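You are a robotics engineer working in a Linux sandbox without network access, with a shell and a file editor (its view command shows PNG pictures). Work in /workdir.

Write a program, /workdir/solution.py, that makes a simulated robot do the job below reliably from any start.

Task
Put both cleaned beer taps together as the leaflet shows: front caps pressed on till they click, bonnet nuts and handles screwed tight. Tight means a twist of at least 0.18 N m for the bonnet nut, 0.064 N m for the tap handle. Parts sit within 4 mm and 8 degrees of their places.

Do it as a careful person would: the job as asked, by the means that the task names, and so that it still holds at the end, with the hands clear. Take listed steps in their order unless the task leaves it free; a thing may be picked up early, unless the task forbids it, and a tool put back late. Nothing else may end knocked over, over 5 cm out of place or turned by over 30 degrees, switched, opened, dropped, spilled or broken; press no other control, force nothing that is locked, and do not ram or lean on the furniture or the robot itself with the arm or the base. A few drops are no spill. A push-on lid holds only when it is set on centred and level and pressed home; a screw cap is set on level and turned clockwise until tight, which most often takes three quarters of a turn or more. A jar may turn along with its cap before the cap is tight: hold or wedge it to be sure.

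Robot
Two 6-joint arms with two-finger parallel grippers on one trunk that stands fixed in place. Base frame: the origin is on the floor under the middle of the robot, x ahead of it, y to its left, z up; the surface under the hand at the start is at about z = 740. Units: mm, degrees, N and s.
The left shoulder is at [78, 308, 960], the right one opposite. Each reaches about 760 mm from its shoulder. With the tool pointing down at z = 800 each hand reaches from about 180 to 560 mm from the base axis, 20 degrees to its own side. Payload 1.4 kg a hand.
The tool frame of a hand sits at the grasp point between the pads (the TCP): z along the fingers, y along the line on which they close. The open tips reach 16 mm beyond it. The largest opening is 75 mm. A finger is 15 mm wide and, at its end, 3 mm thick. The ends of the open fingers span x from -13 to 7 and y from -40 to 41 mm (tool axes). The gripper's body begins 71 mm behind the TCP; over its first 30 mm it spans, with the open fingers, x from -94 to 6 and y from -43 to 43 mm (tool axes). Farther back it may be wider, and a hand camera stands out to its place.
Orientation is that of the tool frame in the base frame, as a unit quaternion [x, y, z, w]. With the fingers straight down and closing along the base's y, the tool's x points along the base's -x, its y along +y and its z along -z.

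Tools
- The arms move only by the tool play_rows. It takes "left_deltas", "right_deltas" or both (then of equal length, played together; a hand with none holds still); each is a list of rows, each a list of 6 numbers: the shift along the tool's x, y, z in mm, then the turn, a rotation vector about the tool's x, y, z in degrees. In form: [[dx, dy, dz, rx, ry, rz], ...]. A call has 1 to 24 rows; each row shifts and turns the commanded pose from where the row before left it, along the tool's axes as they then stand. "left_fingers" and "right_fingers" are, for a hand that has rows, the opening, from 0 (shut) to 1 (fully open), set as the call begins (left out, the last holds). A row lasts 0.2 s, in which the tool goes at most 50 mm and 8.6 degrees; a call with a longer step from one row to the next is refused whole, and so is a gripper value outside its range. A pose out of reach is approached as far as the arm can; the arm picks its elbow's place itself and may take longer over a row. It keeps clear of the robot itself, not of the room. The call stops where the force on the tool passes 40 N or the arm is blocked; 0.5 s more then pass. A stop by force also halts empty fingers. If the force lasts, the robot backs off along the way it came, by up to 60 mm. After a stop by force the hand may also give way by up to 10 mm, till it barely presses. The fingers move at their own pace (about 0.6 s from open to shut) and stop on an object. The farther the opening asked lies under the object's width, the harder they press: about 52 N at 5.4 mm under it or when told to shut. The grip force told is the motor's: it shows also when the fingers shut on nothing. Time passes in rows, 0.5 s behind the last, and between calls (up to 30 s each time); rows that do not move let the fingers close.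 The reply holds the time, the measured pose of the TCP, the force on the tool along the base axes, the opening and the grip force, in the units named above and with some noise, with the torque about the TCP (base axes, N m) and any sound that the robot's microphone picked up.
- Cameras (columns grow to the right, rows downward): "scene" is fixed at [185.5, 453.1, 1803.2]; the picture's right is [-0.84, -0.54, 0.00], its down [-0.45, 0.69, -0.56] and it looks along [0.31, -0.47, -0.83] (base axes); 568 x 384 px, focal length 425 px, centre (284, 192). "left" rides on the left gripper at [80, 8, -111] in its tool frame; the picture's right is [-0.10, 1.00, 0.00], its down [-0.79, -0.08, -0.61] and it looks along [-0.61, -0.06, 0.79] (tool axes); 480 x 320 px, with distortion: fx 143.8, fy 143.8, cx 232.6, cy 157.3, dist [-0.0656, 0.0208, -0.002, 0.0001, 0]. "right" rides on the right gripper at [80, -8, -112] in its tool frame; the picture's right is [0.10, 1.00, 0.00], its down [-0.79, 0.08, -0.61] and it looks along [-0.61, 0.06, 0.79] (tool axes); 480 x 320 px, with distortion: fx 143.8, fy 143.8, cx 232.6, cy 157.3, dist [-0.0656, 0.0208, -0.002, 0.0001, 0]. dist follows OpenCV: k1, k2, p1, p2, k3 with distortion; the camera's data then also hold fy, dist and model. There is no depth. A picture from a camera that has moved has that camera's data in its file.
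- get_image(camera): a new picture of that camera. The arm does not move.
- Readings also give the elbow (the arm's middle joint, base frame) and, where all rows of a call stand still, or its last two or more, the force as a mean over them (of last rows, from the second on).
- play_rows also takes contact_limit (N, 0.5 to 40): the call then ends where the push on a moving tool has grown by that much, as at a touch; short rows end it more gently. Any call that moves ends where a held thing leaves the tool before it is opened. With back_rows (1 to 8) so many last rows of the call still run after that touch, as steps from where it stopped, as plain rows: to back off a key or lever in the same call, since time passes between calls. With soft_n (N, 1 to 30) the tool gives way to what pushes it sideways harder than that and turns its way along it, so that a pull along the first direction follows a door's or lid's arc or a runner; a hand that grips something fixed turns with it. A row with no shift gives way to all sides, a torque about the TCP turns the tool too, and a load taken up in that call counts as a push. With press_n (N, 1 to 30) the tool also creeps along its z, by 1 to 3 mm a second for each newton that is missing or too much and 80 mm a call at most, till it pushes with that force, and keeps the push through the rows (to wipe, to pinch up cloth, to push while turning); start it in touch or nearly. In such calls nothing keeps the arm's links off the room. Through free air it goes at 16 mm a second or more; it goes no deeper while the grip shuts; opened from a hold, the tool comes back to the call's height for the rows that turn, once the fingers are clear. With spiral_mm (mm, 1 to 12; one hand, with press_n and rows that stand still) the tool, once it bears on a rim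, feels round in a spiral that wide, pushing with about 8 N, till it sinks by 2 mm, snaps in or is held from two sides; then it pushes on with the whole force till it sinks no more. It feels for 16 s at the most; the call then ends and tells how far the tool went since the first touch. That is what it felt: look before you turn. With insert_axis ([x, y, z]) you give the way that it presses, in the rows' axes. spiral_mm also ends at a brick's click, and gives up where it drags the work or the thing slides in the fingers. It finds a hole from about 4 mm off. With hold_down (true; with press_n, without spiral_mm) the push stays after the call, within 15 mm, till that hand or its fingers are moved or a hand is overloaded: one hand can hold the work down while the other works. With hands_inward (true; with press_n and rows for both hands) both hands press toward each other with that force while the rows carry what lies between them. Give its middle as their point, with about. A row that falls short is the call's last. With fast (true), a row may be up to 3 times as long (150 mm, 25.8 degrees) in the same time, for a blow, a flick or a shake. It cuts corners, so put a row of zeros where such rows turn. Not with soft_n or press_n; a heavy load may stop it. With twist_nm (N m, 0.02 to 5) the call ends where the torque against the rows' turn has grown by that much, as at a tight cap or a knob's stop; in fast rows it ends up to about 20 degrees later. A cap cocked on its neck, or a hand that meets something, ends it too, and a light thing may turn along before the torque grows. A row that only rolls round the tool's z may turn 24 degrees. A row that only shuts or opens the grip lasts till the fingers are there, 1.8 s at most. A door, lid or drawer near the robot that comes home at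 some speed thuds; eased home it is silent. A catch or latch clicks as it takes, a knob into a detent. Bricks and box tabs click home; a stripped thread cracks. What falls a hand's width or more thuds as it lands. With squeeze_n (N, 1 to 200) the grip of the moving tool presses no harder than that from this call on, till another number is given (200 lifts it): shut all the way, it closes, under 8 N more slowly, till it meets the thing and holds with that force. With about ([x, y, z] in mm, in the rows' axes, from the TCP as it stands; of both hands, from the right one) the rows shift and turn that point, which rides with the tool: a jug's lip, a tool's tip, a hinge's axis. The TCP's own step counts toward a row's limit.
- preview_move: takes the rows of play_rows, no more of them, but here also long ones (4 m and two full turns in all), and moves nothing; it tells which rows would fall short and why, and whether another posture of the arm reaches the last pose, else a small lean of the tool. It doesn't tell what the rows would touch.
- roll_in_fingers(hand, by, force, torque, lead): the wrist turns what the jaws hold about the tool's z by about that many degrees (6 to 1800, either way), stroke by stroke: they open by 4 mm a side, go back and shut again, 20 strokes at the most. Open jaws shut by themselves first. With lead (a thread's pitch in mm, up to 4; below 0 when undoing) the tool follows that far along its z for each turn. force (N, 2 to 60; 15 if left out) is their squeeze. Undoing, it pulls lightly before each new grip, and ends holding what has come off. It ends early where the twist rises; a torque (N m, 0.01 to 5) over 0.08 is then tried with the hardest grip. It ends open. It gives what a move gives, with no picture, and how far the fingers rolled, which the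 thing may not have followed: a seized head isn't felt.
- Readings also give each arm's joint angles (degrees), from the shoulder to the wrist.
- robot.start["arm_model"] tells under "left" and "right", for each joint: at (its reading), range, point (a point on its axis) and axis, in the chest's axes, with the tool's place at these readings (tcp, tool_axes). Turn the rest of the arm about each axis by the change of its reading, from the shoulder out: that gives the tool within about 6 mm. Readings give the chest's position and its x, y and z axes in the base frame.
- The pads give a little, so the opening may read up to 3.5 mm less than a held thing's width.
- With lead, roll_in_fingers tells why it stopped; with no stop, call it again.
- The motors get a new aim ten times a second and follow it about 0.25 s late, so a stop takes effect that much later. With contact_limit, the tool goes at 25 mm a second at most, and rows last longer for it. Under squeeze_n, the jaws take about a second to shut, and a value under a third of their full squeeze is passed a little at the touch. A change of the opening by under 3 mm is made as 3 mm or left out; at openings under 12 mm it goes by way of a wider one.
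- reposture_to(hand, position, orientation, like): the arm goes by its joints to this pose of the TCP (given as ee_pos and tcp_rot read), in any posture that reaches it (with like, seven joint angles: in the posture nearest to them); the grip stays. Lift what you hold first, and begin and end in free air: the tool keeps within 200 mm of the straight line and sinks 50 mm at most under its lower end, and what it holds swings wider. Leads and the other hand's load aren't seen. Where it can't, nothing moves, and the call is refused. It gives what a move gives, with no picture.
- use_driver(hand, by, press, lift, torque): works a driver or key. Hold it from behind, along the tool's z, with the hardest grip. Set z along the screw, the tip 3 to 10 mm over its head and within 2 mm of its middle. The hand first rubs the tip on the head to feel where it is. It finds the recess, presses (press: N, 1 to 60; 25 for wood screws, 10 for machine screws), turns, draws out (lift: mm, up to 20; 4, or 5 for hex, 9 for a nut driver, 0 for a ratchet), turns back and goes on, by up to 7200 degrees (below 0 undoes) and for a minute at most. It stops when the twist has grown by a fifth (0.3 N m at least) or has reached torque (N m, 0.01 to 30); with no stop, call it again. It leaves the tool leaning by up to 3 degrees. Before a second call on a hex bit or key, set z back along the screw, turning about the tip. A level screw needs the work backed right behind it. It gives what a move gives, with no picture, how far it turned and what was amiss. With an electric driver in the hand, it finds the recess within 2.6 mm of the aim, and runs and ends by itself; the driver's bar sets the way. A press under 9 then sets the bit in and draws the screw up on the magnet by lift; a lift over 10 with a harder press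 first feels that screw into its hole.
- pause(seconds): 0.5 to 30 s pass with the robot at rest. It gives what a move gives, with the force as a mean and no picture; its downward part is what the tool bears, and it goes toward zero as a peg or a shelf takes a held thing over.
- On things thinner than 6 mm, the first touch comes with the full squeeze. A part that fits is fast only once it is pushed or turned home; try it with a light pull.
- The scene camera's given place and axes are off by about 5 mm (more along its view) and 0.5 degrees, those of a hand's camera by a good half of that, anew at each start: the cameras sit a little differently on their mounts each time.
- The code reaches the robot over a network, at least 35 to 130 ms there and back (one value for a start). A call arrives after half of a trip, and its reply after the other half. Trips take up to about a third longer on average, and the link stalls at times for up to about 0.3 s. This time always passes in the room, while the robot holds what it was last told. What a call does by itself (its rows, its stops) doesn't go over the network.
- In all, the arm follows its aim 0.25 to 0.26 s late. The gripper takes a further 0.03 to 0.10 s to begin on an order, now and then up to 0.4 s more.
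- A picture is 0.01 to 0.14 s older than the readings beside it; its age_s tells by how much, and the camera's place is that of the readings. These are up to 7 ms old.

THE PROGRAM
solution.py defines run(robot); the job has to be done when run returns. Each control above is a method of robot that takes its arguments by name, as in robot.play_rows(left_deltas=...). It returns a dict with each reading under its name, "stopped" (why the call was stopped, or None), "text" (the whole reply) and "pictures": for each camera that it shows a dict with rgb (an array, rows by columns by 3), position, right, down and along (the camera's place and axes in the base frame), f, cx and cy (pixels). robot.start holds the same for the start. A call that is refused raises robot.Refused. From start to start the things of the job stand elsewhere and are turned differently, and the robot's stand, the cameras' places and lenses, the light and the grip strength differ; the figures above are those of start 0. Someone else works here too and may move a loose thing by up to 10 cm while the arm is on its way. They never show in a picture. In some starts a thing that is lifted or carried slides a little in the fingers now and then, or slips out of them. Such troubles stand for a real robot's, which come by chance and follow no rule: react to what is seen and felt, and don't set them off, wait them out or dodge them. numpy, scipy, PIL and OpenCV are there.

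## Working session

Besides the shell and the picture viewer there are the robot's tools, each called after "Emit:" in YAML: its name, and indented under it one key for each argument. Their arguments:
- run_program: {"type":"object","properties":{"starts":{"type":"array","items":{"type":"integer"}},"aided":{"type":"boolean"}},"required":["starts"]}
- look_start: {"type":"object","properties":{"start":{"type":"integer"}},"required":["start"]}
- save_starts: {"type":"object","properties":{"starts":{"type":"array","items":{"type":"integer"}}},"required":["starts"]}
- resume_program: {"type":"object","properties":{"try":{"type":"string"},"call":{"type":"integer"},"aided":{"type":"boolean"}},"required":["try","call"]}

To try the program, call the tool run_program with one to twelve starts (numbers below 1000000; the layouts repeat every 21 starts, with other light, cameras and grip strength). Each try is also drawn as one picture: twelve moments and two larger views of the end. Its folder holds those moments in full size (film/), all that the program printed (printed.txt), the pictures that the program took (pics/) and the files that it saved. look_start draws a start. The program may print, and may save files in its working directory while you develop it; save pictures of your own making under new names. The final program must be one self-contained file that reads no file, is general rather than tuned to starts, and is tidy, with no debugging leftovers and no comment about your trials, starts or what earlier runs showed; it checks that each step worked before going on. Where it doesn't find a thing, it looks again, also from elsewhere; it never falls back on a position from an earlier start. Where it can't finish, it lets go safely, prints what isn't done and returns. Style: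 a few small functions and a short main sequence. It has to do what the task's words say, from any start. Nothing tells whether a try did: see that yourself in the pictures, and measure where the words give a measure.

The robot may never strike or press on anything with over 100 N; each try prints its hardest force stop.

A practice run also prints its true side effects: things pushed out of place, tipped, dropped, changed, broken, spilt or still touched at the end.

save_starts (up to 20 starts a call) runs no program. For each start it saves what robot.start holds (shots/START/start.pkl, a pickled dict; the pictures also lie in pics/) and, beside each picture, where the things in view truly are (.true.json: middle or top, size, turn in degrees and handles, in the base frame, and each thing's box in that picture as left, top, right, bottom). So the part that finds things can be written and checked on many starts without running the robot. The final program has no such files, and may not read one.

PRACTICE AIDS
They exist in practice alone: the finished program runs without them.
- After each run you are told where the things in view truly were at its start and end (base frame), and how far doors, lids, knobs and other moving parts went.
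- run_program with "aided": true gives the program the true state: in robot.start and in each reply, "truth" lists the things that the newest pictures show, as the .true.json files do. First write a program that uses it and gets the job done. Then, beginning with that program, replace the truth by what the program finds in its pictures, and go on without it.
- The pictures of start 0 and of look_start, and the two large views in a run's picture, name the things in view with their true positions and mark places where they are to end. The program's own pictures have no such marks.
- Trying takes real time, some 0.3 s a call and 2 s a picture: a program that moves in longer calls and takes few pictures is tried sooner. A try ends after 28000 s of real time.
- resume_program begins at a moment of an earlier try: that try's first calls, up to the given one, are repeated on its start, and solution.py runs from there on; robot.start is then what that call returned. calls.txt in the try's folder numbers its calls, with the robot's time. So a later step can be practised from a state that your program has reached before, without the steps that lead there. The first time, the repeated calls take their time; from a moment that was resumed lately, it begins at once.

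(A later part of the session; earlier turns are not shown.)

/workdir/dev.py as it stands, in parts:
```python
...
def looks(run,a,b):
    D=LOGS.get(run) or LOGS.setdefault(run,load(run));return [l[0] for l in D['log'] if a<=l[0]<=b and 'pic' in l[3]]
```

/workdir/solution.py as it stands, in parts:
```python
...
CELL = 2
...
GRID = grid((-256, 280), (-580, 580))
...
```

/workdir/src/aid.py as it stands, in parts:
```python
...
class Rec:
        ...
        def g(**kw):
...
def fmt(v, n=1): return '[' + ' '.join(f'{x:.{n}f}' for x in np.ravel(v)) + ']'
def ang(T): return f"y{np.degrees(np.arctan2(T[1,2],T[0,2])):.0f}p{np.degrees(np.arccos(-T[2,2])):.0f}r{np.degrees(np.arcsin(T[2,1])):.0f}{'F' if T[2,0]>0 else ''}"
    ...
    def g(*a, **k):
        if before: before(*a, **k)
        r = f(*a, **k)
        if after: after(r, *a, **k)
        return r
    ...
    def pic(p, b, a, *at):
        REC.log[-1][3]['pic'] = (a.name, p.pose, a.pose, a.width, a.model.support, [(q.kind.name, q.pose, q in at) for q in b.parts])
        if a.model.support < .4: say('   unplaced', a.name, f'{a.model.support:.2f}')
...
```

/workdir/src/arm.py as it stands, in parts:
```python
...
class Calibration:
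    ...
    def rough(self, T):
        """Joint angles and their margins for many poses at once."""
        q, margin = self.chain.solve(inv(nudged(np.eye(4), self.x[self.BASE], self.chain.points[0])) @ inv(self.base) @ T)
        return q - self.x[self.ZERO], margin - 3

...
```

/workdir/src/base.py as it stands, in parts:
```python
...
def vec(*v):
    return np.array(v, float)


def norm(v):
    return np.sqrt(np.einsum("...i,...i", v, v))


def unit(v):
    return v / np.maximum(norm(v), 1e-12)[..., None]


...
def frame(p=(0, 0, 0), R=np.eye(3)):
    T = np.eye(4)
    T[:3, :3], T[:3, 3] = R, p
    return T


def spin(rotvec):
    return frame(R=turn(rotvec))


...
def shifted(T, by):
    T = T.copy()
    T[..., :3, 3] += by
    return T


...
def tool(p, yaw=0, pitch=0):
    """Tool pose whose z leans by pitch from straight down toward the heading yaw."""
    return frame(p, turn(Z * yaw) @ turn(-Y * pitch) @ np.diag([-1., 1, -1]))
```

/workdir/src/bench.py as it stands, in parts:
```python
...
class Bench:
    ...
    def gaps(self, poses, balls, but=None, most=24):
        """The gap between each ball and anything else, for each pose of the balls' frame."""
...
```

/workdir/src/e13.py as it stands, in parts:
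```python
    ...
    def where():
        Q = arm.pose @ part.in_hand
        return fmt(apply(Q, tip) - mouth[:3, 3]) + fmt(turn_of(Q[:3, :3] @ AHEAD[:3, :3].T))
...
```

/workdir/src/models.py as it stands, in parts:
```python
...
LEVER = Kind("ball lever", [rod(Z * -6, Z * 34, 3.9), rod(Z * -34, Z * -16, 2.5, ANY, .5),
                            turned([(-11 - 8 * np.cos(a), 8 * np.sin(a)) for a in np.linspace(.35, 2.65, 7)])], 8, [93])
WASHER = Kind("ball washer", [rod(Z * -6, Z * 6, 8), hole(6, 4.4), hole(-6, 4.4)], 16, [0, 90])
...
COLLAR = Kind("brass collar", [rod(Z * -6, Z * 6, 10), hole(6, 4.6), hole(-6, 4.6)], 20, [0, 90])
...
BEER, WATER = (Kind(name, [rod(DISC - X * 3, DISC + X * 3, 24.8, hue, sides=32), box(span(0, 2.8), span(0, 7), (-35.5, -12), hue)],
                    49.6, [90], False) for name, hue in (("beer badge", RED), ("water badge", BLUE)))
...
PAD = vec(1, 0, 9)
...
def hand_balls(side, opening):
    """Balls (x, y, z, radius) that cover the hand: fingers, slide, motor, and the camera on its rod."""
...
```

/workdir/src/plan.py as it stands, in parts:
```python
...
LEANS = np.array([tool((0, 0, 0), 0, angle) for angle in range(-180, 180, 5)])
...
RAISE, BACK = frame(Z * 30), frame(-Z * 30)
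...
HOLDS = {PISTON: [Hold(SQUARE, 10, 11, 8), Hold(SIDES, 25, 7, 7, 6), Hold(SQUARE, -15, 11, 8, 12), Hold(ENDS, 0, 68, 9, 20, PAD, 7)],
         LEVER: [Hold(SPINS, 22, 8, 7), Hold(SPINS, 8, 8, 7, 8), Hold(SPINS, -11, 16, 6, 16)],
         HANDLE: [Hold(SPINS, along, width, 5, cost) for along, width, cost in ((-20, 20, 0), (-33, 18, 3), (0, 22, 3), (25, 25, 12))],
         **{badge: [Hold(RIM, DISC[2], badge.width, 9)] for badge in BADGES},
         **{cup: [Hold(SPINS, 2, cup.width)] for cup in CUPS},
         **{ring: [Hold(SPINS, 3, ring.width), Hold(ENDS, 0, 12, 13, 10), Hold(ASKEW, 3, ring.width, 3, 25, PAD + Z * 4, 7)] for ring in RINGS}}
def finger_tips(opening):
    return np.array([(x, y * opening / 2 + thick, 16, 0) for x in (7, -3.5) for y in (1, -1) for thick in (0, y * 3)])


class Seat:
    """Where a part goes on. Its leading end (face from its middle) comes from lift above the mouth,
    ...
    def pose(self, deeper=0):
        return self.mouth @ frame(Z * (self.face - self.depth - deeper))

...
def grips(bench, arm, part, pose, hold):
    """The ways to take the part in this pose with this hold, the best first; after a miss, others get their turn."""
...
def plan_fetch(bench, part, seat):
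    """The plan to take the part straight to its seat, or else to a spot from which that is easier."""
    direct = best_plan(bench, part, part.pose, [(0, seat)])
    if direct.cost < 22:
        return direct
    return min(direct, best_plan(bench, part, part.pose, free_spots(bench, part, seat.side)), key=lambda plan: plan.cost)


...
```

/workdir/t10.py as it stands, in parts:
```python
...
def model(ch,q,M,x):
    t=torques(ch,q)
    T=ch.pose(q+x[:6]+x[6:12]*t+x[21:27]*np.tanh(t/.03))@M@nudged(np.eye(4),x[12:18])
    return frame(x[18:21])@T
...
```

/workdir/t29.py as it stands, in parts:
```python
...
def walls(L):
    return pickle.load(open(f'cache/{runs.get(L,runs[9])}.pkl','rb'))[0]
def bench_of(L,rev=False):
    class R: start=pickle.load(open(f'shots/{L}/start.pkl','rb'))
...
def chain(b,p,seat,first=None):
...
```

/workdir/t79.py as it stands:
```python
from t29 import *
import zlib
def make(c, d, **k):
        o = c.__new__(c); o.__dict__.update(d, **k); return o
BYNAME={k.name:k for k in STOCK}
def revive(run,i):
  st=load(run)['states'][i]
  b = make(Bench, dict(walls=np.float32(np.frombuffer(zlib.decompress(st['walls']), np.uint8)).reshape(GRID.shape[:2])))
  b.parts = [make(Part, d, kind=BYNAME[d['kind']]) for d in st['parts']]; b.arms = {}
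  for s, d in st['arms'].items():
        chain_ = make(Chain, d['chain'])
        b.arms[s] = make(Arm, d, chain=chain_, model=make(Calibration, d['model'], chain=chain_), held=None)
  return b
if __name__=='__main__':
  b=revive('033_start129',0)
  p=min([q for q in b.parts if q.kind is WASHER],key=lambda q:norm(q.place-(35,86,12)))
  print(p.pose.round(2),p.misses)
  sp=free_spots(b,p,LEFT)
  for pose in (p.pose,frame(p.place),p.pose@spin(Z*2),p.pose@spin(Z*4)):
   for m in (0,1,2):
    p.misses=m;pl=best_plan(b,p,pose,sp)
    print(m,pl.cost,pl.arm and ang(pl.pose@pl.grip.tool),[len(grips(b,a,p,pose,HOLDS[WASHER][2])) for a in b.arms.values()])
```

View /workdir/pics/a.png

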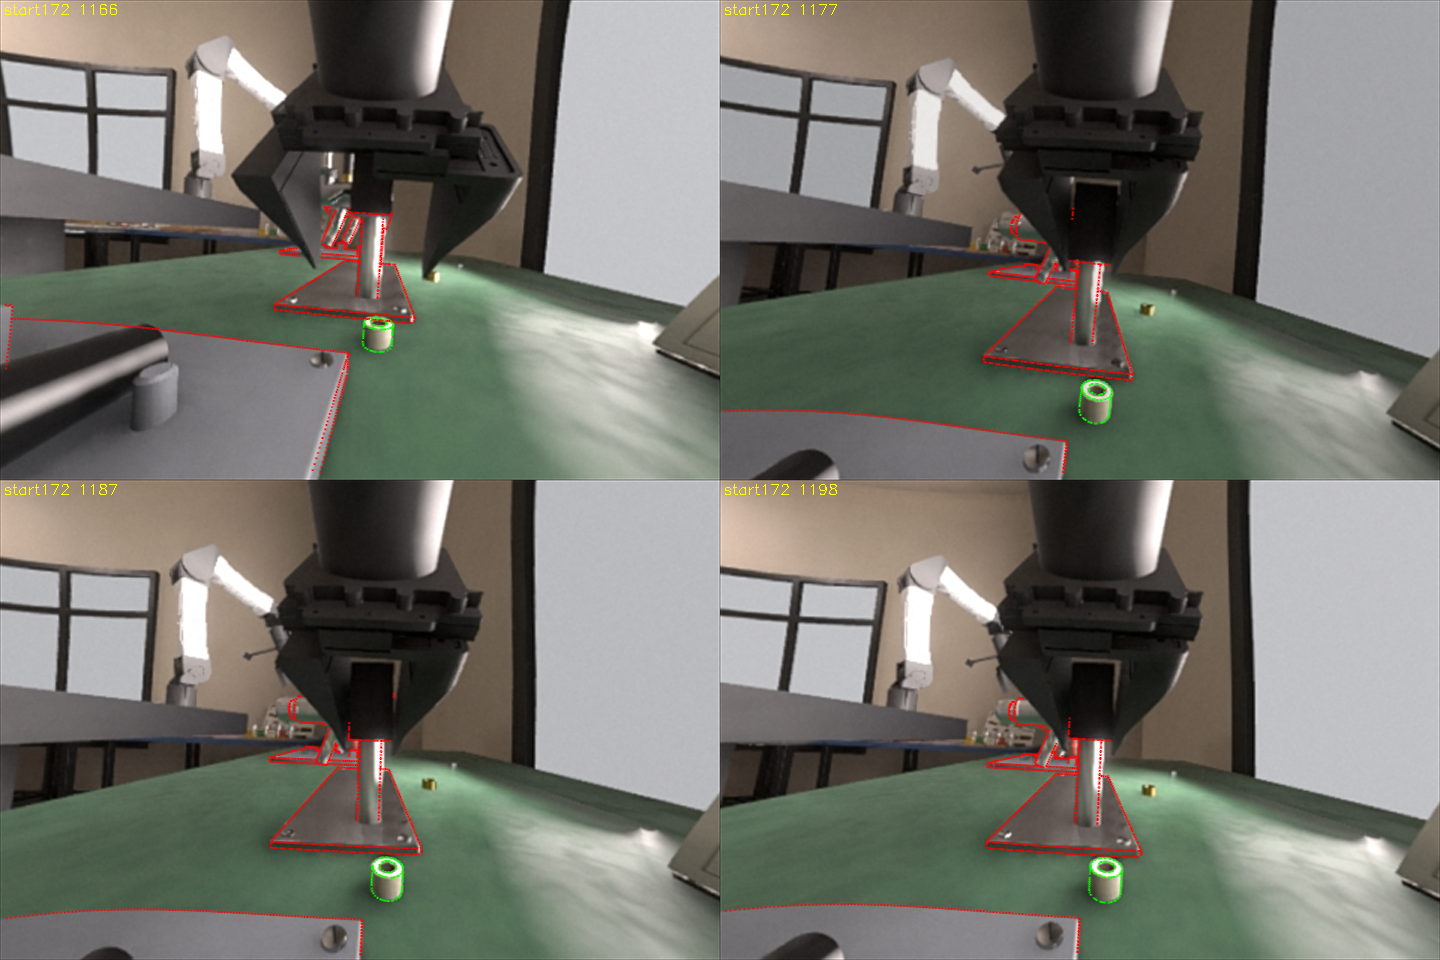

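```bash
cd /workdir; export OMP_NUM_THREADS=1 OPENBLAS_NUM_THREADS=1; cat > t80.py <<'E'
from t79 import *
for b in (revive('034_start193',0),revive('034_start172',0),bench_of(4)):
  p=min(b.parts,key=lambda q:norm(q.place-(139,28,6)));p.kind=COLLAR;p.pose=frame((139,28,6));p.misses=0
  i,j=np.int32((p.place-GRID[0,0])[:2]/CELL);print('walls',b.walls[i,j],b.walls[i-20:i+70:10,j].round(),b.walls[i,j-100:j+101:20].round())
  hold=HOLDS[COLLAR][0]
  for arm in b.arms.values():
    poses, opening = p.pose @ frame(Z * hold.along) @ hold.turns[:, None] @ LEANS @ frame(-hold.pad), 31
    poses = poses[(poses[..., 2, 2] < -.3) & (arm.model.rough(poses)[1] > -5)]
    balls=arm.balls(poses,opening);G=b.gaps(poses,balls,p,16);room=(G/(1+.06*norm(balls[...,:3]-PAD))).min(1)
    m=arm.model.rough(poses)[1]
    print(arm.name,len(poses),(room>.05).sum(),len(grips(b,arm,p,p.pose,hold)))
    for i in np.argsort(-np.minimum(room*5,m))[:4]:
        T=poses[i];way=np.array([shifted(T,Z*d) for d in (30,65,100)]+[shifted(T,Z*100)@BACK]);bb=arm.balls(way,opening);g=b.gaps(way,bb,p,16)
        print('    ',ang(T),f'room {room[i]:.2f} gap {G[i].min():.1f} margin {m[i]:.0f}','up',fmt(g.min(1)),fmt(arm.model.rough(way)[1],0),fmt(arm.model.rough(T[None])[0],0))
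E
python3 t80.py | cut -c1-190; grep -n "def solve" -A32 src/arm.py | sed -n 1,36p
```

```text
walls 219.0 [243. 231. 219. 206. 197. 193. 189. 185. 181.] [106. 114. 132. 156. 187. 219. 250. 250. 250. 250. 250.]
left 81 2 0
     y-70p50r0 room 0.15 gap 0.3 margin 3 up [3.8 3.8 15.5 16.0] [3 1 -4 1] [13 79 38 32 49 -49]
     y-60p45r0 room -0.19 gap -1.3 margin 7 up [-1.3 0.5 11.3 16.0] [6 4 1 6] [15 75 45 26 59 -39]
     y-60p40r0 room 0.07 gap 0.2 margin -1 up [0.7 0.7 8.5 16.0] [-3 -9 -9 -9] [16 82 29 40 63 -40]
     y-70p55r0 room -0.35 gap -3.7 margin 8 up [2.0 2.0 14.2 16.0] [8 7 5 8] [12 76 48 21 45 -47]
right 26 0 0
     y60p60r0 room -1.99 gap -22.9 margin 2 up [-9.2 -9.2 -18.2 -19.6] [3 2 1 9] [26 85 35 6 58 -21]
     y50p55r0 room -2.21 gap -22.9 margin 1 up [-15.7 -22.3 -22.7 -6.9] [1 1 -2 8] [28 85 33 11 69 -15]
     y40p55r0 room -2.58 gap -26.7 margin 4 up [-22.1 -13.4 -8.6 7.0] [5 4 3 11] [30 81 40 6 79 -8]
     y50p60r0 room -2.85 gap -29.5 margin 7 up [-16.2 -21.5 -22.8 -6.1] [8 8 7 14] [28 80 46 -3 68 -13]
walls 218.0 [242. 230. 218. 206. 200. 196. 192. 188. 184.] [102. 110. 130. 155. 186. 218. 250. 250. 250. 250. 250.]
left 80 2 0
     y-70p50r0 room 0.15 gap 0.3 margin 3 up [3.8 3.8 15.5 16.0] [2 0 -5 1] [13 79 37 32 49 -49]
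     y-60p45r0 room -0.19 gap -1.3 margin 6 up [-1.3 0.5 11.3 16.0] [6 4 1 5] [15 75 45 27 59 -39]
     y-70p55r0 room -0.35 gap -3.7 margin 8 up [2.0 2.0 14.2 16.0] [8 7 5 8] [12 76 47 21 45 -47]
     y-60p40r0 room 0.07 gap 0.2 margin -2 up [0.7 0.7 8.5 16.0] [-4 -9 -9 -9] [16 82 28 41 63 -40]
right 27 0 0
     y60p60r0 room -1.99 gap -22.9 margin 2 up [-9.2 -9.2 -18.2 -19.6] [3 3 1 10] [26 85 35 6 58 -21]
     y50p55r0 room -2.21 gap -22.9 margin 1 up [-15.7 -22.3 -22.7 -6.9] [2 1 -1 9] [28 85 34 10 69 -15]
     y40p55r0 room -2.58 gap -26.7 margin 5 up [-22.1 -13.4 -8.6 7.0] [5 5 3 11] [30 81 41 5 79 -8]
     y50p60r0 room -2.85 gap -29.5 margin 8 up [-16.2 -21.5 -22.8 -6.1] [8 8 7 14] [28 80 47 -3 68 -14]
walls 211.76434 [236. 224. 212. 201. 195. 191. 187. 184. 180.] [ 96. 104. 123. 148. 180. 212. 244. 283. 323. 363. 400.]
left 87 3 1
     y-70p50r0 room 0.15 gap 0.3 margin 5 up [3.8 3.8 15.5 16.0] [4 3 -1 3] [13 77 41 29 50 -45]
     y-60p40r0 room 0.07 gap 0.2 margin 1 up [0.7 0.7 8.5 16.0] [-0 -4 -9 -4] [16 78 34 37 63 -37]
     y-60p45r0 room -0.19 gap -1.3 margin 8 up [-1.3 0.5 11.3 16.0] [8 6 3 7] [15 73 48 24 60 -35]
     y-70p55r0 room -0.35 gap -3.7 margin 9 up [2.0 2.0 14.2 16.0] [9 8 6 9] [12 74 50 19 46 -43]
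right 29 0 0
     y60p60r0 room -1.99 gap -22.9 margin 3 up [-9.2 -9.2 -18.2 -19.6] [4 4 2 10] [27 83 38 3 62 -18]
     y50p55r0 room -2.21 gap -22.9 margin 3 up [-15.7 -22.3 -22.7 -6.9] [3 2 -0 9] [30 82 37 8 73 -12]
     y30p50r0 room -2.34 gap -21.5 margin -4 up [-20.3 -21.8 -16.7 2.4] [-4 -9 -9 5] [33 87 24 19 93 2]
     y40p55r0 room -2.58 gap -26.7 margin 6 up [-22.1 -13.4 -8.6 7.0] [6 5 4 12] [31 79 43 3 83 -5]
51:    def solve(self, T):
52-        """Joint angles for one or many tool poses, and the degrees left to the nearest limit."""
53-        p, axes = self.points, self.axes
54-        wrist = p[5] + axes[5] * (axes[5] @ (p[4] - p[5]))
55-
56-        def in_plane(T):
57-            """The wrist's place and axes in the arm's upright plane, as complex numbers."""
58-            M = T @ inv(self.tcp)
59-            w, roll = M[..., :3, :3] @ wrist + M[..., :3, 3] - p[0], M[..., :3, :3] @ axes[5]
60-            out = unit(w * (1, 1, 0))
61-            flat = lambda v: (v * out).sum(-1) + 1j * v[..., 2]
62-            pitch = flat(roll) / abs(flat(roll))
63-            swing = np.einsum("...i,...ij->...j", out * pitch.imag[..., None] - Z * pitch.real[..., None], M[..., :3, :3])
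64-            return (flat, flat(w), pitch, np.arctan2(out[..., 1], out[..., 0]) * np.sign(axes[0, 2]),
65-                    -np.arcsin((roll * np.cross(Z, out)).sum(-1).clip(-1, 1)),
66-                    -np.arctan2(np.cross(axes[4], swing) @ axes[5], swing @ axes[4]))
67-
68-        flat, w0, pitch0, *angles0 = in_plane(self.tcp)
69-        _, w, pitch, *angles = in_plane(T)
70-        upper, fore = flat(p[2] - p[1]), flat(p[3] - p[2])
71-        reach = w - (w0 - flat(p[3] - p[0])) * pitch / pitch0 - flat(p[1] - p[0])
72-        bend = np.arccos(np.clip((abs(reach) ** 2 - abs(upper) ** 2 - abs(fore) ** 2) / (2 * abs(upper * fore)), -1, 1))
73-        elbow = bend + np.angle(fore / upper)
74-        shoulder = -np.angle(reach / (upper + fore * np.exp(-1j * elbow)))
75-        base, swing, roll = (a - a0 for a, a0 in zip(angles, angles0))
76-        q = wrapped(self.at + np.degrees(np.stack([base, shoulder, elbow, -np.angle(pitch / pitch0) - shoulder - elbow, swing, roll], -1)))
77-        return q, np.minimum(np.minimum(q - self.limits[0], self.limits[1] - q).min(-1), (np.degrees(bend) - 12) / 2)
78-
79-
80-class Calibration:
81-    """Kalman filter for where the tool and its camera truly are in the station's frame."""
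82-
83-    BASE, ZERO, BEND, MOUNT, WANDER = (slice(i, i + 6) for i in range(0, 30, 6))
--
106:    def solve(self, T, within=2):
107-        """Joint angles that bring the tool this near to the pose, in mm and degrees."""
```

```bash
cd /workdir; export OMP_NUM_THREADS=1 OPENBLAS_NUM_THREADS=1; cat > t80.py <<'E'
from t79 import *
b=revive('034_start193',0)
p=min(b.parts,key=lambda q:norm(q.place-(139,28,6)));p.kind=COLLAR;p.pose=frame((139,28,6));p.misses=0
arm=b.arms[1];print(arm.chain.limits)
for pad,op in ((PAD,31),(PAD+Z*4,27)):
 for tilt in (0,10,-10,20,-20):
  P=np.array([p.pose@frame(Z*3)@spin(Z*yaw)@spin(X*tilt)@tool((0,0,0),0,pitch)@frame(-pad) for yaw in np.arange(-110,-30,2.5) for pitch in np.arange(30,70,2.)])
  rise=sum(b.gaps(shifted(P,Z*up),finger_tips(op),p,2).min(1)<1 for up in range(6));P=shifted(P,Z*rise[:,None])
  balls=arm.balls(P,op);G=b.gaps(P,balls,p,16);room=(G/(1+.06*norm(balls[...,:3]-PAD))).min(1);m=arm.model.rough(P)[1]
  print('tilt',tilt,'n',((room>.05)&(m>1)).sum())
  for i in np.argsort(-np.minimum(room*8,m))[:2]:
    T=P[i];o=''
    for nm,d in (('up',Z),('back',-T[:3,2]),('side',unit(vec(0,1,1))),('mix',unit(Z-T[:3,2]))):
        way=np.array([shifted(T,d*s) for s in (30,60,100)]);o+=f' {nm} {fmt(b.gaps(way,arm.balls(way,op),p,16).min(1),0)}m{fmt(arm.model.rough(way)[1],0)}'
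    print('  ',ang(T),f'r{rise[i]} room {room[i]:.2f} gap {G[i].min():.1f}{fmt(balls[i,(G[i]/(1+.06*norm(balls[i,:,:3]-PAD))).argmin()],0)} m{m[i]:.0f}',o)
E
python3 t80.py | cut -c1-220
```

```text
[[-148.  -88.    2.  -88.    2. -118.]
 [ 173.  118.  175.   88.  178.  118.]]
tilt 0 n 6
   y-70p50r0 r2 room 0.40 gap 2.3[-44 0 -160 30] m3  up [4 4 16]m[3 1 -5] back [-4 -12 -10]m[8 11 13] side [4 4 4]m[4 4 3] mix [-1 -5 6]m[6 7 8]
   y-70p52r0 r2 room 0.25 gap 2.4[-44 0 -160 30] m5  up [3 3 15]m[5 4 0] back [-5 -13 -8]m[9 12 15] side [3 3 4]m[6 6 5] mix [-1 -6 4]m[8 9 10]
tilt 10 n 9
   y-70p45r10 r5 room 0.29 gap 2.5[-44 0 -140 30] m2  up [3 3 16]m[1 -1 -9] back [-4 -11 -9]m[7 10 12] side [3 3 5]m[4 4 3] mix [-1 -5 11]m[5 6 6]
   y-70p47r10 r5 room 0.25 gap 2.5[-44 0 -140 30] m4  up [3 3 16]m[3 1 -5] back [-4 -11 -9]m[8 11 13] side [3 3 4]m[5 5 4] mix [-1 -5 8]m[6 7 7]
tilt -10 n 10
   y-68p53r-10 r5 room 0.44 gap 2.6[-44 0 -180 30] m5  up [4 4 9]m[4 3 -0] back [-5 -14 -11]m[9 12 15] side [4 4 8]m[6 6 4] mix [-1 -6 10]m[7 9 10]
   y-66p51r-10 r5 room 0.44 gap 2.6[43 5 -120 9] m5  up [4 4 12]m[4 3 -1] back [-6 -15 -14]m[9 13 16] side [4 4 11]m[6 6 5] mix [-2 -6 10]m[7 9 10]
tilt 20 n 0
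   y-94p56r20 r6 room -0.63 gap -5.4[-84 -33 -80 12] m-9  up [0 10 16]m[-9 -9 -9] back [-4 3 14]m[-9 -9 -9] side [-1 5 16]m[-9 -9 -9] mix [1 11 16]m[-9 -9 -9]
   y-95p58r20 r6 room -0.45 gap -3.9[-84 -33 -80 12] m-9  up [1 10 16]m[-9 -9 -9] back [-2 5 16]m[-9 -9 -9] side [-2 5 16]m[-9 -9 -9] mix [2 12 16]m[-9 -9 -9]
tilt -20 n 6
   y-66p53r-20 r6 room 0.43 gap 1.1[-44 0 -180 30] m4  up [-4 -4 3]m[3 2 -2] back [-2 -12 -14]m[9 12 15] side [7 7 14]m[5 5 3] mix [2 -3 12]m[7 8 10]
   y-69p56r-20 r6 room 0.18 gap 1.2[86 8 -120 17] m4  up [2 2 6]m[4 3 -0] back [-1 -10 -5]m[8 12 14] side [8 8 10]m[5 5 3] mix [3 -2 11]m[7 8 9]
tilt 0 n 9
   y-72p52r0 r0 room 0.42 gap 2.8[-44 0 -180 30] m3  up [4 4 16]m[2 1 -5] back [-3 -10 -2]m[7 10 12] side [4 4 9]m[4 3 2] mix [0 -3 4]m[5 6 7]
   y-70p50r0 r0 room 0.31 gap 2.7[-44 0 -160 30] m4  up [3 3 16]m[3 2 -3] back [-5 -13 -7]m[8 11 13] side [3 3 5]m[5 5 3] mix [-2 -6 7]m[6 7 8]
tilt 10 n 6
   y-73p47r10 r2 room 0.24 gap 2.1[-84 -33 -80 12] m2  up [3 5 16]m[1 -2 -9] back [-4 -9 -3]m[6 8 10] side [3 3 9]m[3 3 1] mix [-0 -2 9]m[4 5 4]
   y-70p45r10 r2 room 0.19 gap 2.0[-44 0 -140 30] m3  up [2 2 16]m[2 0 -9] back [-5 -12 -8]m[7 10 12] side [2 2 5]m[4 4 3] mix [-2 -6 11]m[5 6 6]
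tilt -10 n 9
   y-68p53r-10 r2 room 0.39 gap 2.4[-44 0 -180 30] m5  up [3 3 12]m[5 4 1] back [-6 -15 -7]m[10 13 16] side [3 3 8]m[6 6 5] mix [-2 -7 10]m[8 9 10]
   y-66p51r-10 r2 room 0.35 gap 2.4[43 5 -120 9] m6  up [2 2 14]m[5 4 0] back [-7 -17 -13]m[10 13 16] side [2 2 10]m[6 7 5] mix [-3 -6 10]m[8 10 10]
tilt 20 n 0
   y-94p56r20 r4 room -0.61 gap -5.2[-84 -33 -80 12] m-9  up [2 11 16]m[-9 -9 -9] back [-4 5 16]m[-9 -9 -9] side [-1 5 16]m[-9 -9 -9] mix [3 13 16]m[-9 -9 -9]
   y-95p58r20 r4 room -0.42 gap -3.6[-84 -33 -80 12] m-9  up [3 12 16]m[-9 -9 -9] back [-2 7 16]m[-9 -9 -9] side [-2 5 16]m[-9 -9 -9] mix [3 14 16]m[-9 -9 -9]
tilt -20 n 4
   y-67p55r-20 r4 room 0.33 gap 2.2[86 8 -120 17] m5  up [1 1 8]m[4 3 0] back [-3 -12 -8]m[9 12 15] side [6 6 13]m[5 5 4] mix [1 -4 13]m[7 9 10]
   y-66p53r-20 r4 room 0.32 gap 2.2[-44 0 -180 30] m4  up [-2 -2 6]m[4 3 -1] back [-4 -13 -11]m[9 12 15] side [6 6 15]m[5 5 4] mix [1 -2 12]m[7 9 10]
```

```bash
cd /workdir; export OMP_NUM_THREADS=1 OPENBLAS_NUM_THREADS=1; cat > t80.py <<'E'
from t79 import *
b=revive('033_start129',0)
p=min([q for q in b.parts if q.kind is WASHER],key=lambda q:norm(q.place-(35,86,12)));p.pose=frame((34.5,85.5,11.5))
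op=23
for arm in b.arms.values():
 for yaw in (-90,-75,-60,-45,-30,-15,0):
  o=f'{arm.name[0]} yaw {yaw}:'
  for tilt in (0,10,-10):
   P=np.array([p.pose@frame(Z*3)@spin(Z*(yaw+180))@spin(X*tilt)@tool((0,0,0),0,-pitch)@frame(-PAD-Z*4) for pitch in np.arange(10,46,2.5)])
   rise=sum(b.gaps(shifted(P,Z*up),finger_tips(op),p,2).min(1)<.7 for up in range(4));P=shifted(P,Z*rise[:,None])
   balls=arm.balls(P,op);G=b.gaps(P,balls,p,16);R=(G/(1+.06*norm(balls[...,:3]-PAD)));room=R.min(1);q,m=arm.model.rough(P)
   i=np.argmax(np.minimum(room*8,m))
   o+=f' | {ang(P[i])} gap {G[i].min():.0f}{fmt(balls[i,R[i].argmin(),:3],0)} m{m[i]:.0f}'+(fmt(q[i,3:],0) if not tilt else '')
  print(o)
E
python3 t80.py | cut -c1-220
```

```text
l yaw -90: | y-90p35r0F gap -8[2 -16 -22] m14[38 57 101] | y-119p20r10F gap -22[-10 -14 -10] m3 | y-77p39r-10F gap -8[-5 -14 0] m14
l yaw -75: | y-75p45r0F gap -8[-82 -22 -57] m-6[6 51 121] | y-85p46r10F gap -10[4 -14 0] m-7 | y-64p43r-10F gap -8[-82 -22 -57] m-5
l yaw -60: | y-60p25r0F gap -10[-2 -22 -57] m-23[16 74 138] | y-93p18r10F gap -15[2 -16 -22] m-22 | y-46p36r-10F gap 2[-4 -33 -80] m-22
l yaw -45: | y-45p20r0F gap -4[-2 -22 -57] m-41[16 83 156] | y-90p14r10F gap -15[-2 -22 -57] m-39 | y-33p41r-10F gap -1[-82 22 -57] m-39
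l yaw -30: | y-30p18r0F gap -10[-4 33 -80] m-59[19 89 173] | y-75p14r10F gap -13[-2 22 -57] m-57 | y-20p46r-10F gap -10[-82 22 -57] m-54
l yaw -15: | y-15p23r0F gap -19[-4 33 -80] m-54[9 96 -169] | y-25p46r10F gap -10[-82 -22 -57] m-50 | y30p14r-10F gap -18[-4 11 -80] m-52
l yaw 0: | y-0p23r0F gap -20[-4 33 -80] m-36[14 102 -151] | y-13p39r10F gap -9[-4 33 -80] m-34 | y45p14r-10F gap -24[-4 11 -80] m-35
r yaw -90: | y-90p35r0F gap -8[2 -16 -22] m-17[103 114 -35] | y-119p20r10F gap -22[-10 -14 -10] m-12 | y-77p39r-10F gap -8[-5 -14 0] m-14
r yaw -75: | y-75p35r0F gap -8[3 -14 -10] m-11[98 120 -49] | y-88p39r10F gap -6[3 -14 -10] m-19 | y-62p39r-10F gap -11[-2 -22 -57] m-9
r yaw -60: | y-60p32r0F gap -6[-2 -22 -57] m-9[90 121 -65] | y-77p31r10F gap -6[4 -14 0] m-11 | y-27p18r-10F gap -7[-4 -33 -80] m-9
r yaw -45: | y-45p18r0F gap -6[-2 -22 -57] m-9[81 109 -86] | y-63p29r10F gap -5[-2 -22 -57] m-9 | y-19p22r-10F gap -5[-4 33 -80] m-9
r yaw -30: | y-30p23r0F gap -7[-4 33 -80] m-9[75 113 -101] | y-59p20r10F gap -5[-2 22 -57] m-9 | y-13p31r-10F gap -5[-4 33 -80] m-9
r yaw -15: | y-15p38r0F gap -3[-4 33 -80] m-5[46 125 -118] | y-44p20r10F gap -6[-2 22 -57] m-9 | y-1p36r-10F gap -2[-1 18 -37] m-4
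r yaw 0: | y-0p28r0F gap -18[-4 33 -80] m-22[38 111 -135] | y-33p18r10F gap -16[-24 33 -80] m-21 | y12p41r-10F gap -9[-1 18 -37] m-21
```

```bash
cd /workdir; export OMP_NUM_THREADS=1 OPENBLAS_NUM_THREADS=1; sed -n 1,40p runs/034_start171/dev.txt | grep -v cramped | cut -c1-110 | head -16; cat > t80.py <<'E'
from t79 import *
b=revive('033_start129',0)
p=min([q for q in b.parts if q.kind is WASHER],key=lambda q:norm(q.place-(35,86,12)));p.pose=frame((34.5,85.5,11.5))
for pad,op in ((PAD,23),(PAD+Z*2,23),(PAD,21)):
 for arm in b.arms.values():
  for tilt in (0,-10,-15,-20,-30,10,15,20,30):
   P=np.array([p.pose@frame(Z*3)@spin(Z*yaw)@spin(X*tilt) for yaw in np.arange(0,360,3)])[:,None]@np.array([tool((0,0,0),0,pitch) for pitch in np.arange(-70,71,2.5)])@frame(-pad)
   P=P[arm.model.rough(P)[1]>0]
   tips=(P[:,None,:3,:3]@finger_tips(op)[:,:3,None])[...,0]+P[:,None,:3,3]
   P=shifted(P,Z*(6.3-tips[...,2].min(1))[:,None])
   P=P[b.gaps(P,finger_tips(op),p,2).min(1)>-.5]
   P=P[b.gaps(P,hand_balls(1,op)[30::4],p,2).min(1)>-2]
   if not len(P): continue
   balls=arm.balls(P,op);G=b.gaps(P,balls,p,16);G=np.where(np.arange(G.shape[1])<1e9,G,0);R=(G/(1+.06*norm(balls[...,:3]-PAD)));room=R.min(1);q,m=arm.model.rough(P)
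   i=np.argmax(np.minimum(room*8,m))
   if room[i]>-.3: print(pad[2],op,arm.name[0],f'{ang(P[i])} n{(room>0).sum()} gap {G[i].min():.1f}{fmt(balls[i,R[i].argmin(),:3],0)} tip {b.gaps(P[i:i+1],finger_tips(op),p,2).min():.1f} m{m[i]:.0f}')
E
python3 t80.py | cut -c1-220
```

```text
34 54s survey handle[12 -240 58]0.71 badge[12 -340 48]0.66 badge[12 260 48]0.64 piston[-130 -239 28]0.58 pisto
34 54s   inspect ball washer sure [34.7 85.4 12.0] [-0.00 0.01 1.00] 0.55 T[34 85 12]y96t0
52 99s TROUBLE the fingers missed the part 0.00 [0.0 0.0 0.0]
56 104s   inspect ball washer sure [32.8 84.6 11.4] [-0.00 -0.00 1.00] 0.55 T[49 78 12]y108t0
72 127s TROUBLE the fingers missed the part 0.00 [0.0 0.0 0.0]
76 132s   inspect ball washer sure [31.9 84.5 11.2] [-0.00 -0.00 1.00] 0.55 T[49 78 12]y108t0
92 155s TROUBLE the fingers missed the part 0.00 [0.0 0.0 0.0]
96 160s   inspect ball washer sure [32.0 85.3 11.4] [-0.00 -0.00 1.00] 0.55 T[49 78 12]y108t0
113 184s TROUBLE the fingers missed the part 0.00 [0.0 0.0 0.0]
117 190s   inspect ball washer sure [33.1 83.6 11.2] [-0.00 -0.00 1.00] 0.55 T[49 78 12]y108t0
135 215s TROUBLE the fingers missed the part 0.00 [0.0 0.0 0.0]
139 220s   inspect ball washer sure [33.1 83.6 11.2] [-0.00 -0.00 1.00] 0.55 T[49 78 12]y108t0
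155 243s TROUBLE the fingers missed the part 0.00 [0.0 0.0 0.0]
159 248s   inspect ball washer sure [32.4 85.2 11.4] [-0.00 -0.00 1.00] 0.55 T[49 78 12]y108t0
176 273s TROUBLE the fingers missed the part 0.00 [0.0 0.0 0.0]
180 278s #0 put_on left piston
9.0 23 l y-19p60r-30 n1 gap 0.2[-82 -22 -57] tip 0.8 m37
9.0 23 r y-11p40r-15F n1 gap 0.8[-82 22 -57] tip -0.5 m0
9.0 23 r y-5p38r-20F n9 gap 1.0[6 -12 15] tip -0.2 m5
9.0 23 r y2p43r-30F n17 gap 1.5[-2 -22 -57] tip 0.8 m13
11.0 23 l y-19p60r-30 n13 gap 1.1[-42 -22 -57] tip 0.8 m37
11.0 23 r y-11p39r-10F n3 gap 1.3[-82 22 -57] tip -0.1 m3
11.0 23 r y-7p38r-15F n9 gap 1.3[-4 33 -80] tip -0.0 m6
11.0 23 r y-4p40r-20F n14 gap 1.7[-82 22 -57] tip 0.5 m8
11.0 23 r y2p43r-30F n22 gap 2.0[-4 11 -80] tip 0.8 m13
9.0 21 l y-22p33r-30F n14 gap 0.4[-8 -12 8] tip 0.8 m3
9.0 21 r y-11p39r-10F n3 gap 1.3[-82 22 -57] tip -0.1 m3
9.0 21 r y-7p38r-15F n9 gap 1.5[-4 33 -80] tip 0.1 m6
9.0 21 r y-4p40r-20F n13 gap 1.8[-82 22 -57] tip 0.5 m8
9.0 21 r y2p43r-30F n18 gap 2.0[27 -5 -120] tip 0.8 m13
```

```bash
cd /workdir; export OMP_NUM_THREADS=1 OPENBLAS_NUM_THREADS=1; sed -n '/#20/,$p' runs/034_start161/dev.txt | cut -c1-150;  sed -n '/#20/,$p' runs/034_start157/dev.txt | cut -c1-150
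```

```text
1250 1968s #20 put_on left beer badge
1250 1968s   plan 5.2 left w49.6 y-11p42r-10
1262 1989s   grasp 48.0 [11.4 259.5 58.4]
1264 1991s   picked [12.0 259.7 47.6] T[13 260 78]y-90t0 Gerr [-0.3 0.0 0.1 -0.0 0.0 0.0]
1271 1999s   aim [-0.3 0.3 0.8 0.6 0.9 0.0] 0.68 [58.0 111.3 167.4] T[58 111 167]y-90t11 y-12p31r-8
1274 2012s   in [1.0 -0.3 0.3]
1278 2016s   check T[55 112 147]y-90t0 0.68 [0.4 -0.2 -0.8]
1278 2016s #21 put_on right water badge
1278 2016s   plan 5.1 right w49.6 y13p41r10
1289 2035s   grasp 47.8 [12.4 -340.1 58.3]
1291 2037s   picked [11.9 -340.2 47.6] T[13 -340 78]y-90t0 Gerr [0.6 0.0 -0.5 -0.0 0.1 -0.0]
1292 2039s DROP right water badge [2.8 -241.4 144.8]
1293 2040s    ! play_rows None heard: thud
1295 2043s TROUBLE injected 0.65 [-0.2 -0.1 0.1]
1331 2116s survey badge[-85 -241 16]0.43
1337 2156s   inspect water badge sure [-93.0 -246.4 20.4] [0.82 0.07 0.57] 0.55 T[-75 -248 31]y-99t123
1337 2156s   plan 7.6 right w49.6 y128p15r10F
1350 2174s   grasp 48.4 [-83.2 -245.9 26.6]
1352 2176s   picked [-93.0 -246.4 20.4] T[-74 -248 62]y-99t123 Gerr [0.9 0.0 0.4 -0.0 -0.2 -0.0]
1354 2180s    OFF [-14.3 4.5 -14.4] tilt 158 0.42
1357 2183s    OFF [-14.3 4.2 -13.8] tilt 158 0.39
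1357 2183s   aim [-1.0 -0.3 1.4 -0.3 0.2 0.1] 0.39 [56.8 -111.1 168.0] T[60 -113 188]y-94t166 y19p40r17
1360 2196s   in [0.9 2.1 -1.6]
1364 2200s   check T[54 -117 161]y-91t150 0.66 [0.2 0.1 -7.1]
1366 2207s END
1489 2466s #20 put_on left beer badge
1489 2466s   plan 6.1 left w49.6 y-15p53r-20
1500 2486s   grasp 48.5 [11.2 261.0 58.9]
1502 2488s   picked [12.2 260.0 47.5] T[15 260 78]y-90t0 Gerr [0.2 0.0 1.2 -0.0 0.5 -0.0]
1510 2497s   aim [0.7 -0.5 1.1 -0.7 1.0 0.3] 0.59 [59.0 111.1 167.6] T[59 111 168]y-92t11 y-16p43r-17
1513 2510s   in [1.2 0.4 -0.3]
1517 2514s   check T[55 111 147]y-91t0 0.61 [1.2 -0.5 -0.7]
1517 2514s #21 put_on right water badge
1517 2514s   plan 6.2 right w49.6 y16p53r20
1529 2535s   grasp 48.5 [11.6 -341.0 59.2]
1531 2537s   picked [12.2 -340.3 47.7] T[13 -341 79]y-90t1 Gerr [0.6 0.0 1.3 0.0 0.1 0.0]
1532 2540s DROP right water badge [2.9 -239.4 146.2]
1535 2543s TROUBLE injected 0.64 [-0.1 0.5 -0.1]
1571 2605s survey badge[13 -254 23]0.66
1577 2641s   inspect water badge sure [12.6 -253.9 22.5] [0.98 -0.14 -0.16] 0.66 T[13 -254 22]y-100t99
1577 2641s   plan 35.4 right w49.6 y-30p14r5 DETOUR [-160 0 3][-1.0 0.0 0.0]
1587 2663s   grasp 48.5 [23.9 -254.5 22.7]
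1589 2666s   picked [12.8 -254.0 22.6] T[13 -254 53]y-100t98 Gerr [0.7 0.0 -0.4 -0.0 0.4 0.0]
1598 2692s   put down y138p30r-1 [-160 0 3] [-1.0 0.0 0.0]
1608 2717s   inspect water badge sure [-156.8 1.7 3.9] [-1.00 -0.02 -0.02] 0.57 T[-158 1 3]y91t90
1608 2717s   plan 27.6 right w49.6 y41p47r0 DETOUR [-160 60 3][-1.0 0.0 0.0]
1624 2749s   grasp 48.1 [-166.0 1.0 11.1]
1627 2752s   picked [-156.9 1.6 3.6] T[-155 3 35]y91t90 Gerr [-0.1 0.0 -0.9 0.0 0.5 -0.0]
1635 2768s   put down y40p45r0 [-160 0 3] [-1.0 0.0 0.0]
1643 2787s   inspect water badge sure [-159.2 2.1 4.1] [-1.00 -0.02 -0.04] 0.54 T[-161 1 3]y91t90
1643 2787s   plan 12.9 right w49.6 y-35p31r-3F
1657 2815s   grasp 47.7 [-171.1 1.4 12.6]
1659 2817s   picked [-160.2 0.6 4.1] T[-157 2 35]y86t91 Gerr [-0.4 0.0 0.1 -0.0 1.0 0.0]
1676 2864s   aim [-0.8 0.3 -0.1 0.6 0.6 -0.1] 0.51 [57.2 -111.2 166.5] T[57 -111 167]y-89t9 y19p59r35
1679 2877s   in [1.0 0.0 -0.1]
1683 2881s   check T[55 -112 147]y-89t0 0.61 [0.1 0.3 -0.0]
1685 2888s END
```

```bash
cd /workdir; export OMP_NUM_THREADS=1 OPENBLAS_NUM_THREADS=1; cat > t80.py <<'E'
from t79 import *
def why(run,step,kind,n):
  b=revive(run,step);P=pic(run,n);T=[T for k,T in P.at][0]
  p=min([q for q in b.parts if q.kind is kind and not q.fitted],key=lambda q:norm(q.place-T[:3,3]));p.pose=T;p.misses=0;print(run,T[:3].round(2).tolist())
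  for hold in HOLDS[kind]:
   for arm in b.arms.values():
    poses, opening = p.pose @ frame(Z * hold.along) @ hold.turns[:, None] @ LEANS @ frame(-hold.pad), hold.width+hold.play
    poses = poses[(poses[..., 2, 2] < -.3) & (arm.model.rough(poses)[1] > 0)]
    if not len(poses): print(arm.name,'none');continue
    rise = sum(b.gaps(shifted(poses, Z * up), finger_tips(opening), p, 2).min(1) < hold.play / 7.5 for up in range(hold.highest+1));poses = shifted(poses, Z * rise[:, None])
    balls=arm.balls(poses,opening);G=b.gaps(poses,balls,p,16);R=(G/(1+.06*norm(balls[...,:3]-PAD)));room=R.min(1)-9*(rise>hold.highest);m=arm.model.rough(poses)[1]
    i=np.argmax(np.minimum(room*8,m));g=grips(b,arm,p,p.pose,hold)
    print(' ',hold.along,arm.name,len(poses),(room>.05).sum(),len(g),ang(poses[i]),f'rise {rise[i]} gap {G[i].min():.1f}{fmt(balls[i,R[i].argmin(),:3],0)} m{m[i]:.0f}',g and f'{g[0].cost:.0f}')
  print('  plan',plan_fetch(b,p,Seat(kind,1)).cost)
why('034_start164',20,BEER,1621)
why('034_start159',13,LEVER,looks('034_start159',1176,1200)[0])
E
python3 t80.py | cut -c1-190
```

```text
034_start164 [[-1.0, 0.01, -0.02, 9.23], [-0.03, -0.46, 0.89, 171.12], [-0.0, 0.89, 0.46, 20.62]]
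  10.7 left 93 24 18 y7p50r7 rise 0 gap 9.4[-44 0 -220] m24 2
  10.7 right 59 13 10 y7p50r7 rise 0 gap 9.4[-44 0 -220] m21 3
  plan infTraceback (most recent call last):
  File "/workdir/t80.py", line 16, in <module>
    why('034_start159',13,LEVER,looks('034_start159',1176,1200)[0])
                                ~~~~~~~~~~~~~~~~~~~~~~~~~~~~~~~^^^
IndexError: list index out of range
```

```bash
cd /workdir; export OMP_NUM_THREADS=1 OPENBLAS_NUM_THREADS=1; sed -i "s/^why('034_start164.*//; s/^why('034_start159.*/why('034_start159',13,LEVER,1175)/; s/T=\[T for k,T in P.at\]\[0\]/T=shifted(spin(Z*103)@spin(Y*93),vec(-32.7,-3.9,6.5))/" t80.py; python3 t80.py | cut -c1-190; tail -22 runs/034_start159/dev.txt | cut -c1-150 | head -8;  sed -n '/#13/,/1069 /p' runs/034_start159/dev.txt | cut -c1-150
```

```text
034_start159 [[0.01, -0.97, -0.22, -32.7], [-0.05, -0.22, 0.97, -3.9], [-1.0, 0.0, -0.05, 6.5]]
  22 left 143 0 0 y-48p21r10 rise 7 gap -10.6[-4 33 -80] m21 []
  22 right 340 0 0 y103p42r0 rise 6 gap -11.6[-5 -5 -120] m23 []
  8 left 134 0 0 y-54p25r10 rise 7 gap -9.9[-82 20 -57] m22 []
  8 right 345 0 0 y33p21r-20 rise 7 gap -5.0[-64 -33 -80] m31 []
  -11 left 125 0 0 y-77p38r0 rise 4 gap -11.3[-98 36 -166] m25 []
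  -11 right 354 0 0 y-62p34r-10F rise 6 gap -5.9[-4 -33 -80] m0 []
  plan inf
1125 1746s    OFF [5.8 0.8 -10.7] tilt 40 0.53
1125 1746s   aim [-0.3 0.4 0.2 -0.3 0.3 0.6] 0.53 [-0.2 -57.4 142.7] T[-4 -69 143]y-147t40 y75p60r-0
1127 1756s   in [0.1 -0.8 -1.3]
1140 1785s TROUBLE the ball lever does not sit at its place 0.21 [-0.0 0.1 -1.8]
1175 1852s survey handle[12 -240 58]0.72 badge[12 -340 48]0.65 badge[13 260 47]0.60 nut[-69 -349 21]0.61 washer[-75 -124 6]0.64 collar[-226 -132 6]0.5
1175 1852s   inspect ball lever sure [-32.7 -3.9 6.5] [-0.22 0.97 -0.05] 0.43 T[-35 -2 7]y-173t95
1175 1852s   plan inf None
1175 1852s TROUBLE no way to take the ball lever 0.50 [0.2 -0.1 -0.0]
750 1158s #13 put_on right ball lever
750 1158s   plan 3.8 right w8 y10p46r-0
762 1172s   grasp 6.6 [-61.0 -240.7 70.4]
764 1175s   picked [-60.8 -240.6 48.2] T[-59 -241 78]y-90t1 Gerr [-0.6 0.0 0.8 0.0 -0.5 -0.0]
765 1177s DROP right ball lever [-59.4 -150.5 146.1]
766 1178s    ! play_rows None heard: thud
768 1180s TROUBLE injected 0.66 [-0.1 0.8 0.0]
803 1239s survey handle[12 -240 57]0.72 badge[12 -340 48]0.66 badge[12 260 48]0.62 nut[-69 -349 23]0.57 collar[-227 -132 7]0.59 lever[-58 -95 7]0.52 w
809 1261s   inspect ball lever sure [-57.3 -94.6 7.1] [0.16 0.98 -0.13] 0.53 T[-58 -94 7]y165t95
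809 1261s   plan 29.2 right w8 y71p28r6F DETOUR [-160 60 7][-0.7 0.7 -0.1]
821 1284s   grasp 6.6 [-54.8 -73.1 12.3]
823 1286s   picked [-57.8 -95.4 7.3] T[-52 -93 40]y166t95 Gerr [-1.4 0.0 1.0 -0.0 -0.2 0.0]
831 1302s   put down y120p33r10F [-160 60 7] [-0.7 0.7 -0.1]
840 1322s   inspect ball lever sure [-159.1 61.5 8.2] [-0.76 0.65 -0.05] 0.40 T[-160 64 7]y-143t95
840 1322s   plan 6.8 right w8 y-41p33r0F
861 1355s   grasp 6.6 [-174.3 79.2 11.5]
864 1358s   picked [-159.3 63.0 8.0] T[-159 64 37]y-143t96 Gerr [-0.4 0.0 1.8 -0.0 0.6 -0.0]
875 1374s   aim [0.2 -0.3 1.0 -0.4 0.3 -0.4] 0.50 [0.3 -58.1 143.5] T[0 -58 144]y151t3 y-0p60r0
877 1385s    out from [1.8 -58.1 137.1]
892 1402s   aim [0.6 -0.4 0.8 -0.3 0.5 -0.4] 0.50 [0.9 -58.3 143.3] T[0 -58 144]y151t4 y-0p60r0
894 1412s    out from [2.3 -58.9 136.7]
923 1445s   aim [1.2 -0.9 1.5 -0.2 0.1 -0.3] 0.52 [1.3 -58.7 144.0] T[1 -59 143]y136t4 y-15p60r0
926 1456s    out from [2.4 -60.3 137.6]
958 1493s   aim [2.0 0.4 0.6 0.3 0.5 -0.5] 0.52 [2.3 -57.8 143.1] T[0 -58 143]y165t4 y15p60r1
961 1504s    out from [3.7 -58.2 137.1]
994 1543s   aim [2.4 1.1 0.5 0.4 -0.2 0.3] 0.67 [2.2 -57.1 143.0] T[0 -58 144]y120t4 y-30p61r-0
997 1555s    out from [3.3 -58.4 137.8]
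1000 1561s    OFF [0.3 -0.6 -1.0] tilt 6 0.55
1003 1565s    OFF [1.1 -0.3 -0.8] tilt 5 0.51
1013 1576s    OFF [1.5 -0.6 -0.6] tilt 6 0.43
1022 1585s    OFF [1.1 -1.1 -1.2] tilt 6 0.41
1030 1595s   aim [0.8 2.0 1.9 0.4 0.0 0.6] 0.41 [0.8 -56.3 144.4] T[0 -58 144]y177t6 y30p61r-0
1033 1606s    out from [2.0 -55.8 137.3]
1036 1614s    OFF [1.2 -1.0 -2.2] tilt 9 0.58
1039 1617s    OFF [1.6 -1.3 -2.8] tilt 8 0.56
1049 1628s    OFF [1.0 0.7 -2.6] tilt 8 0.50
1058 1638s    OFF [0.7 -0.6 -2.9] tilt 9 0.53
1066 1647s   aim [2.6 -1.5 2.7 0.2 -0.2 -0.2] 0.53 [2.5 -59.6 145.2] T[0 -58 146]y101t10 y-45p61r-1
1069 1658s    out from [4.5 -61.0 138.2]
```

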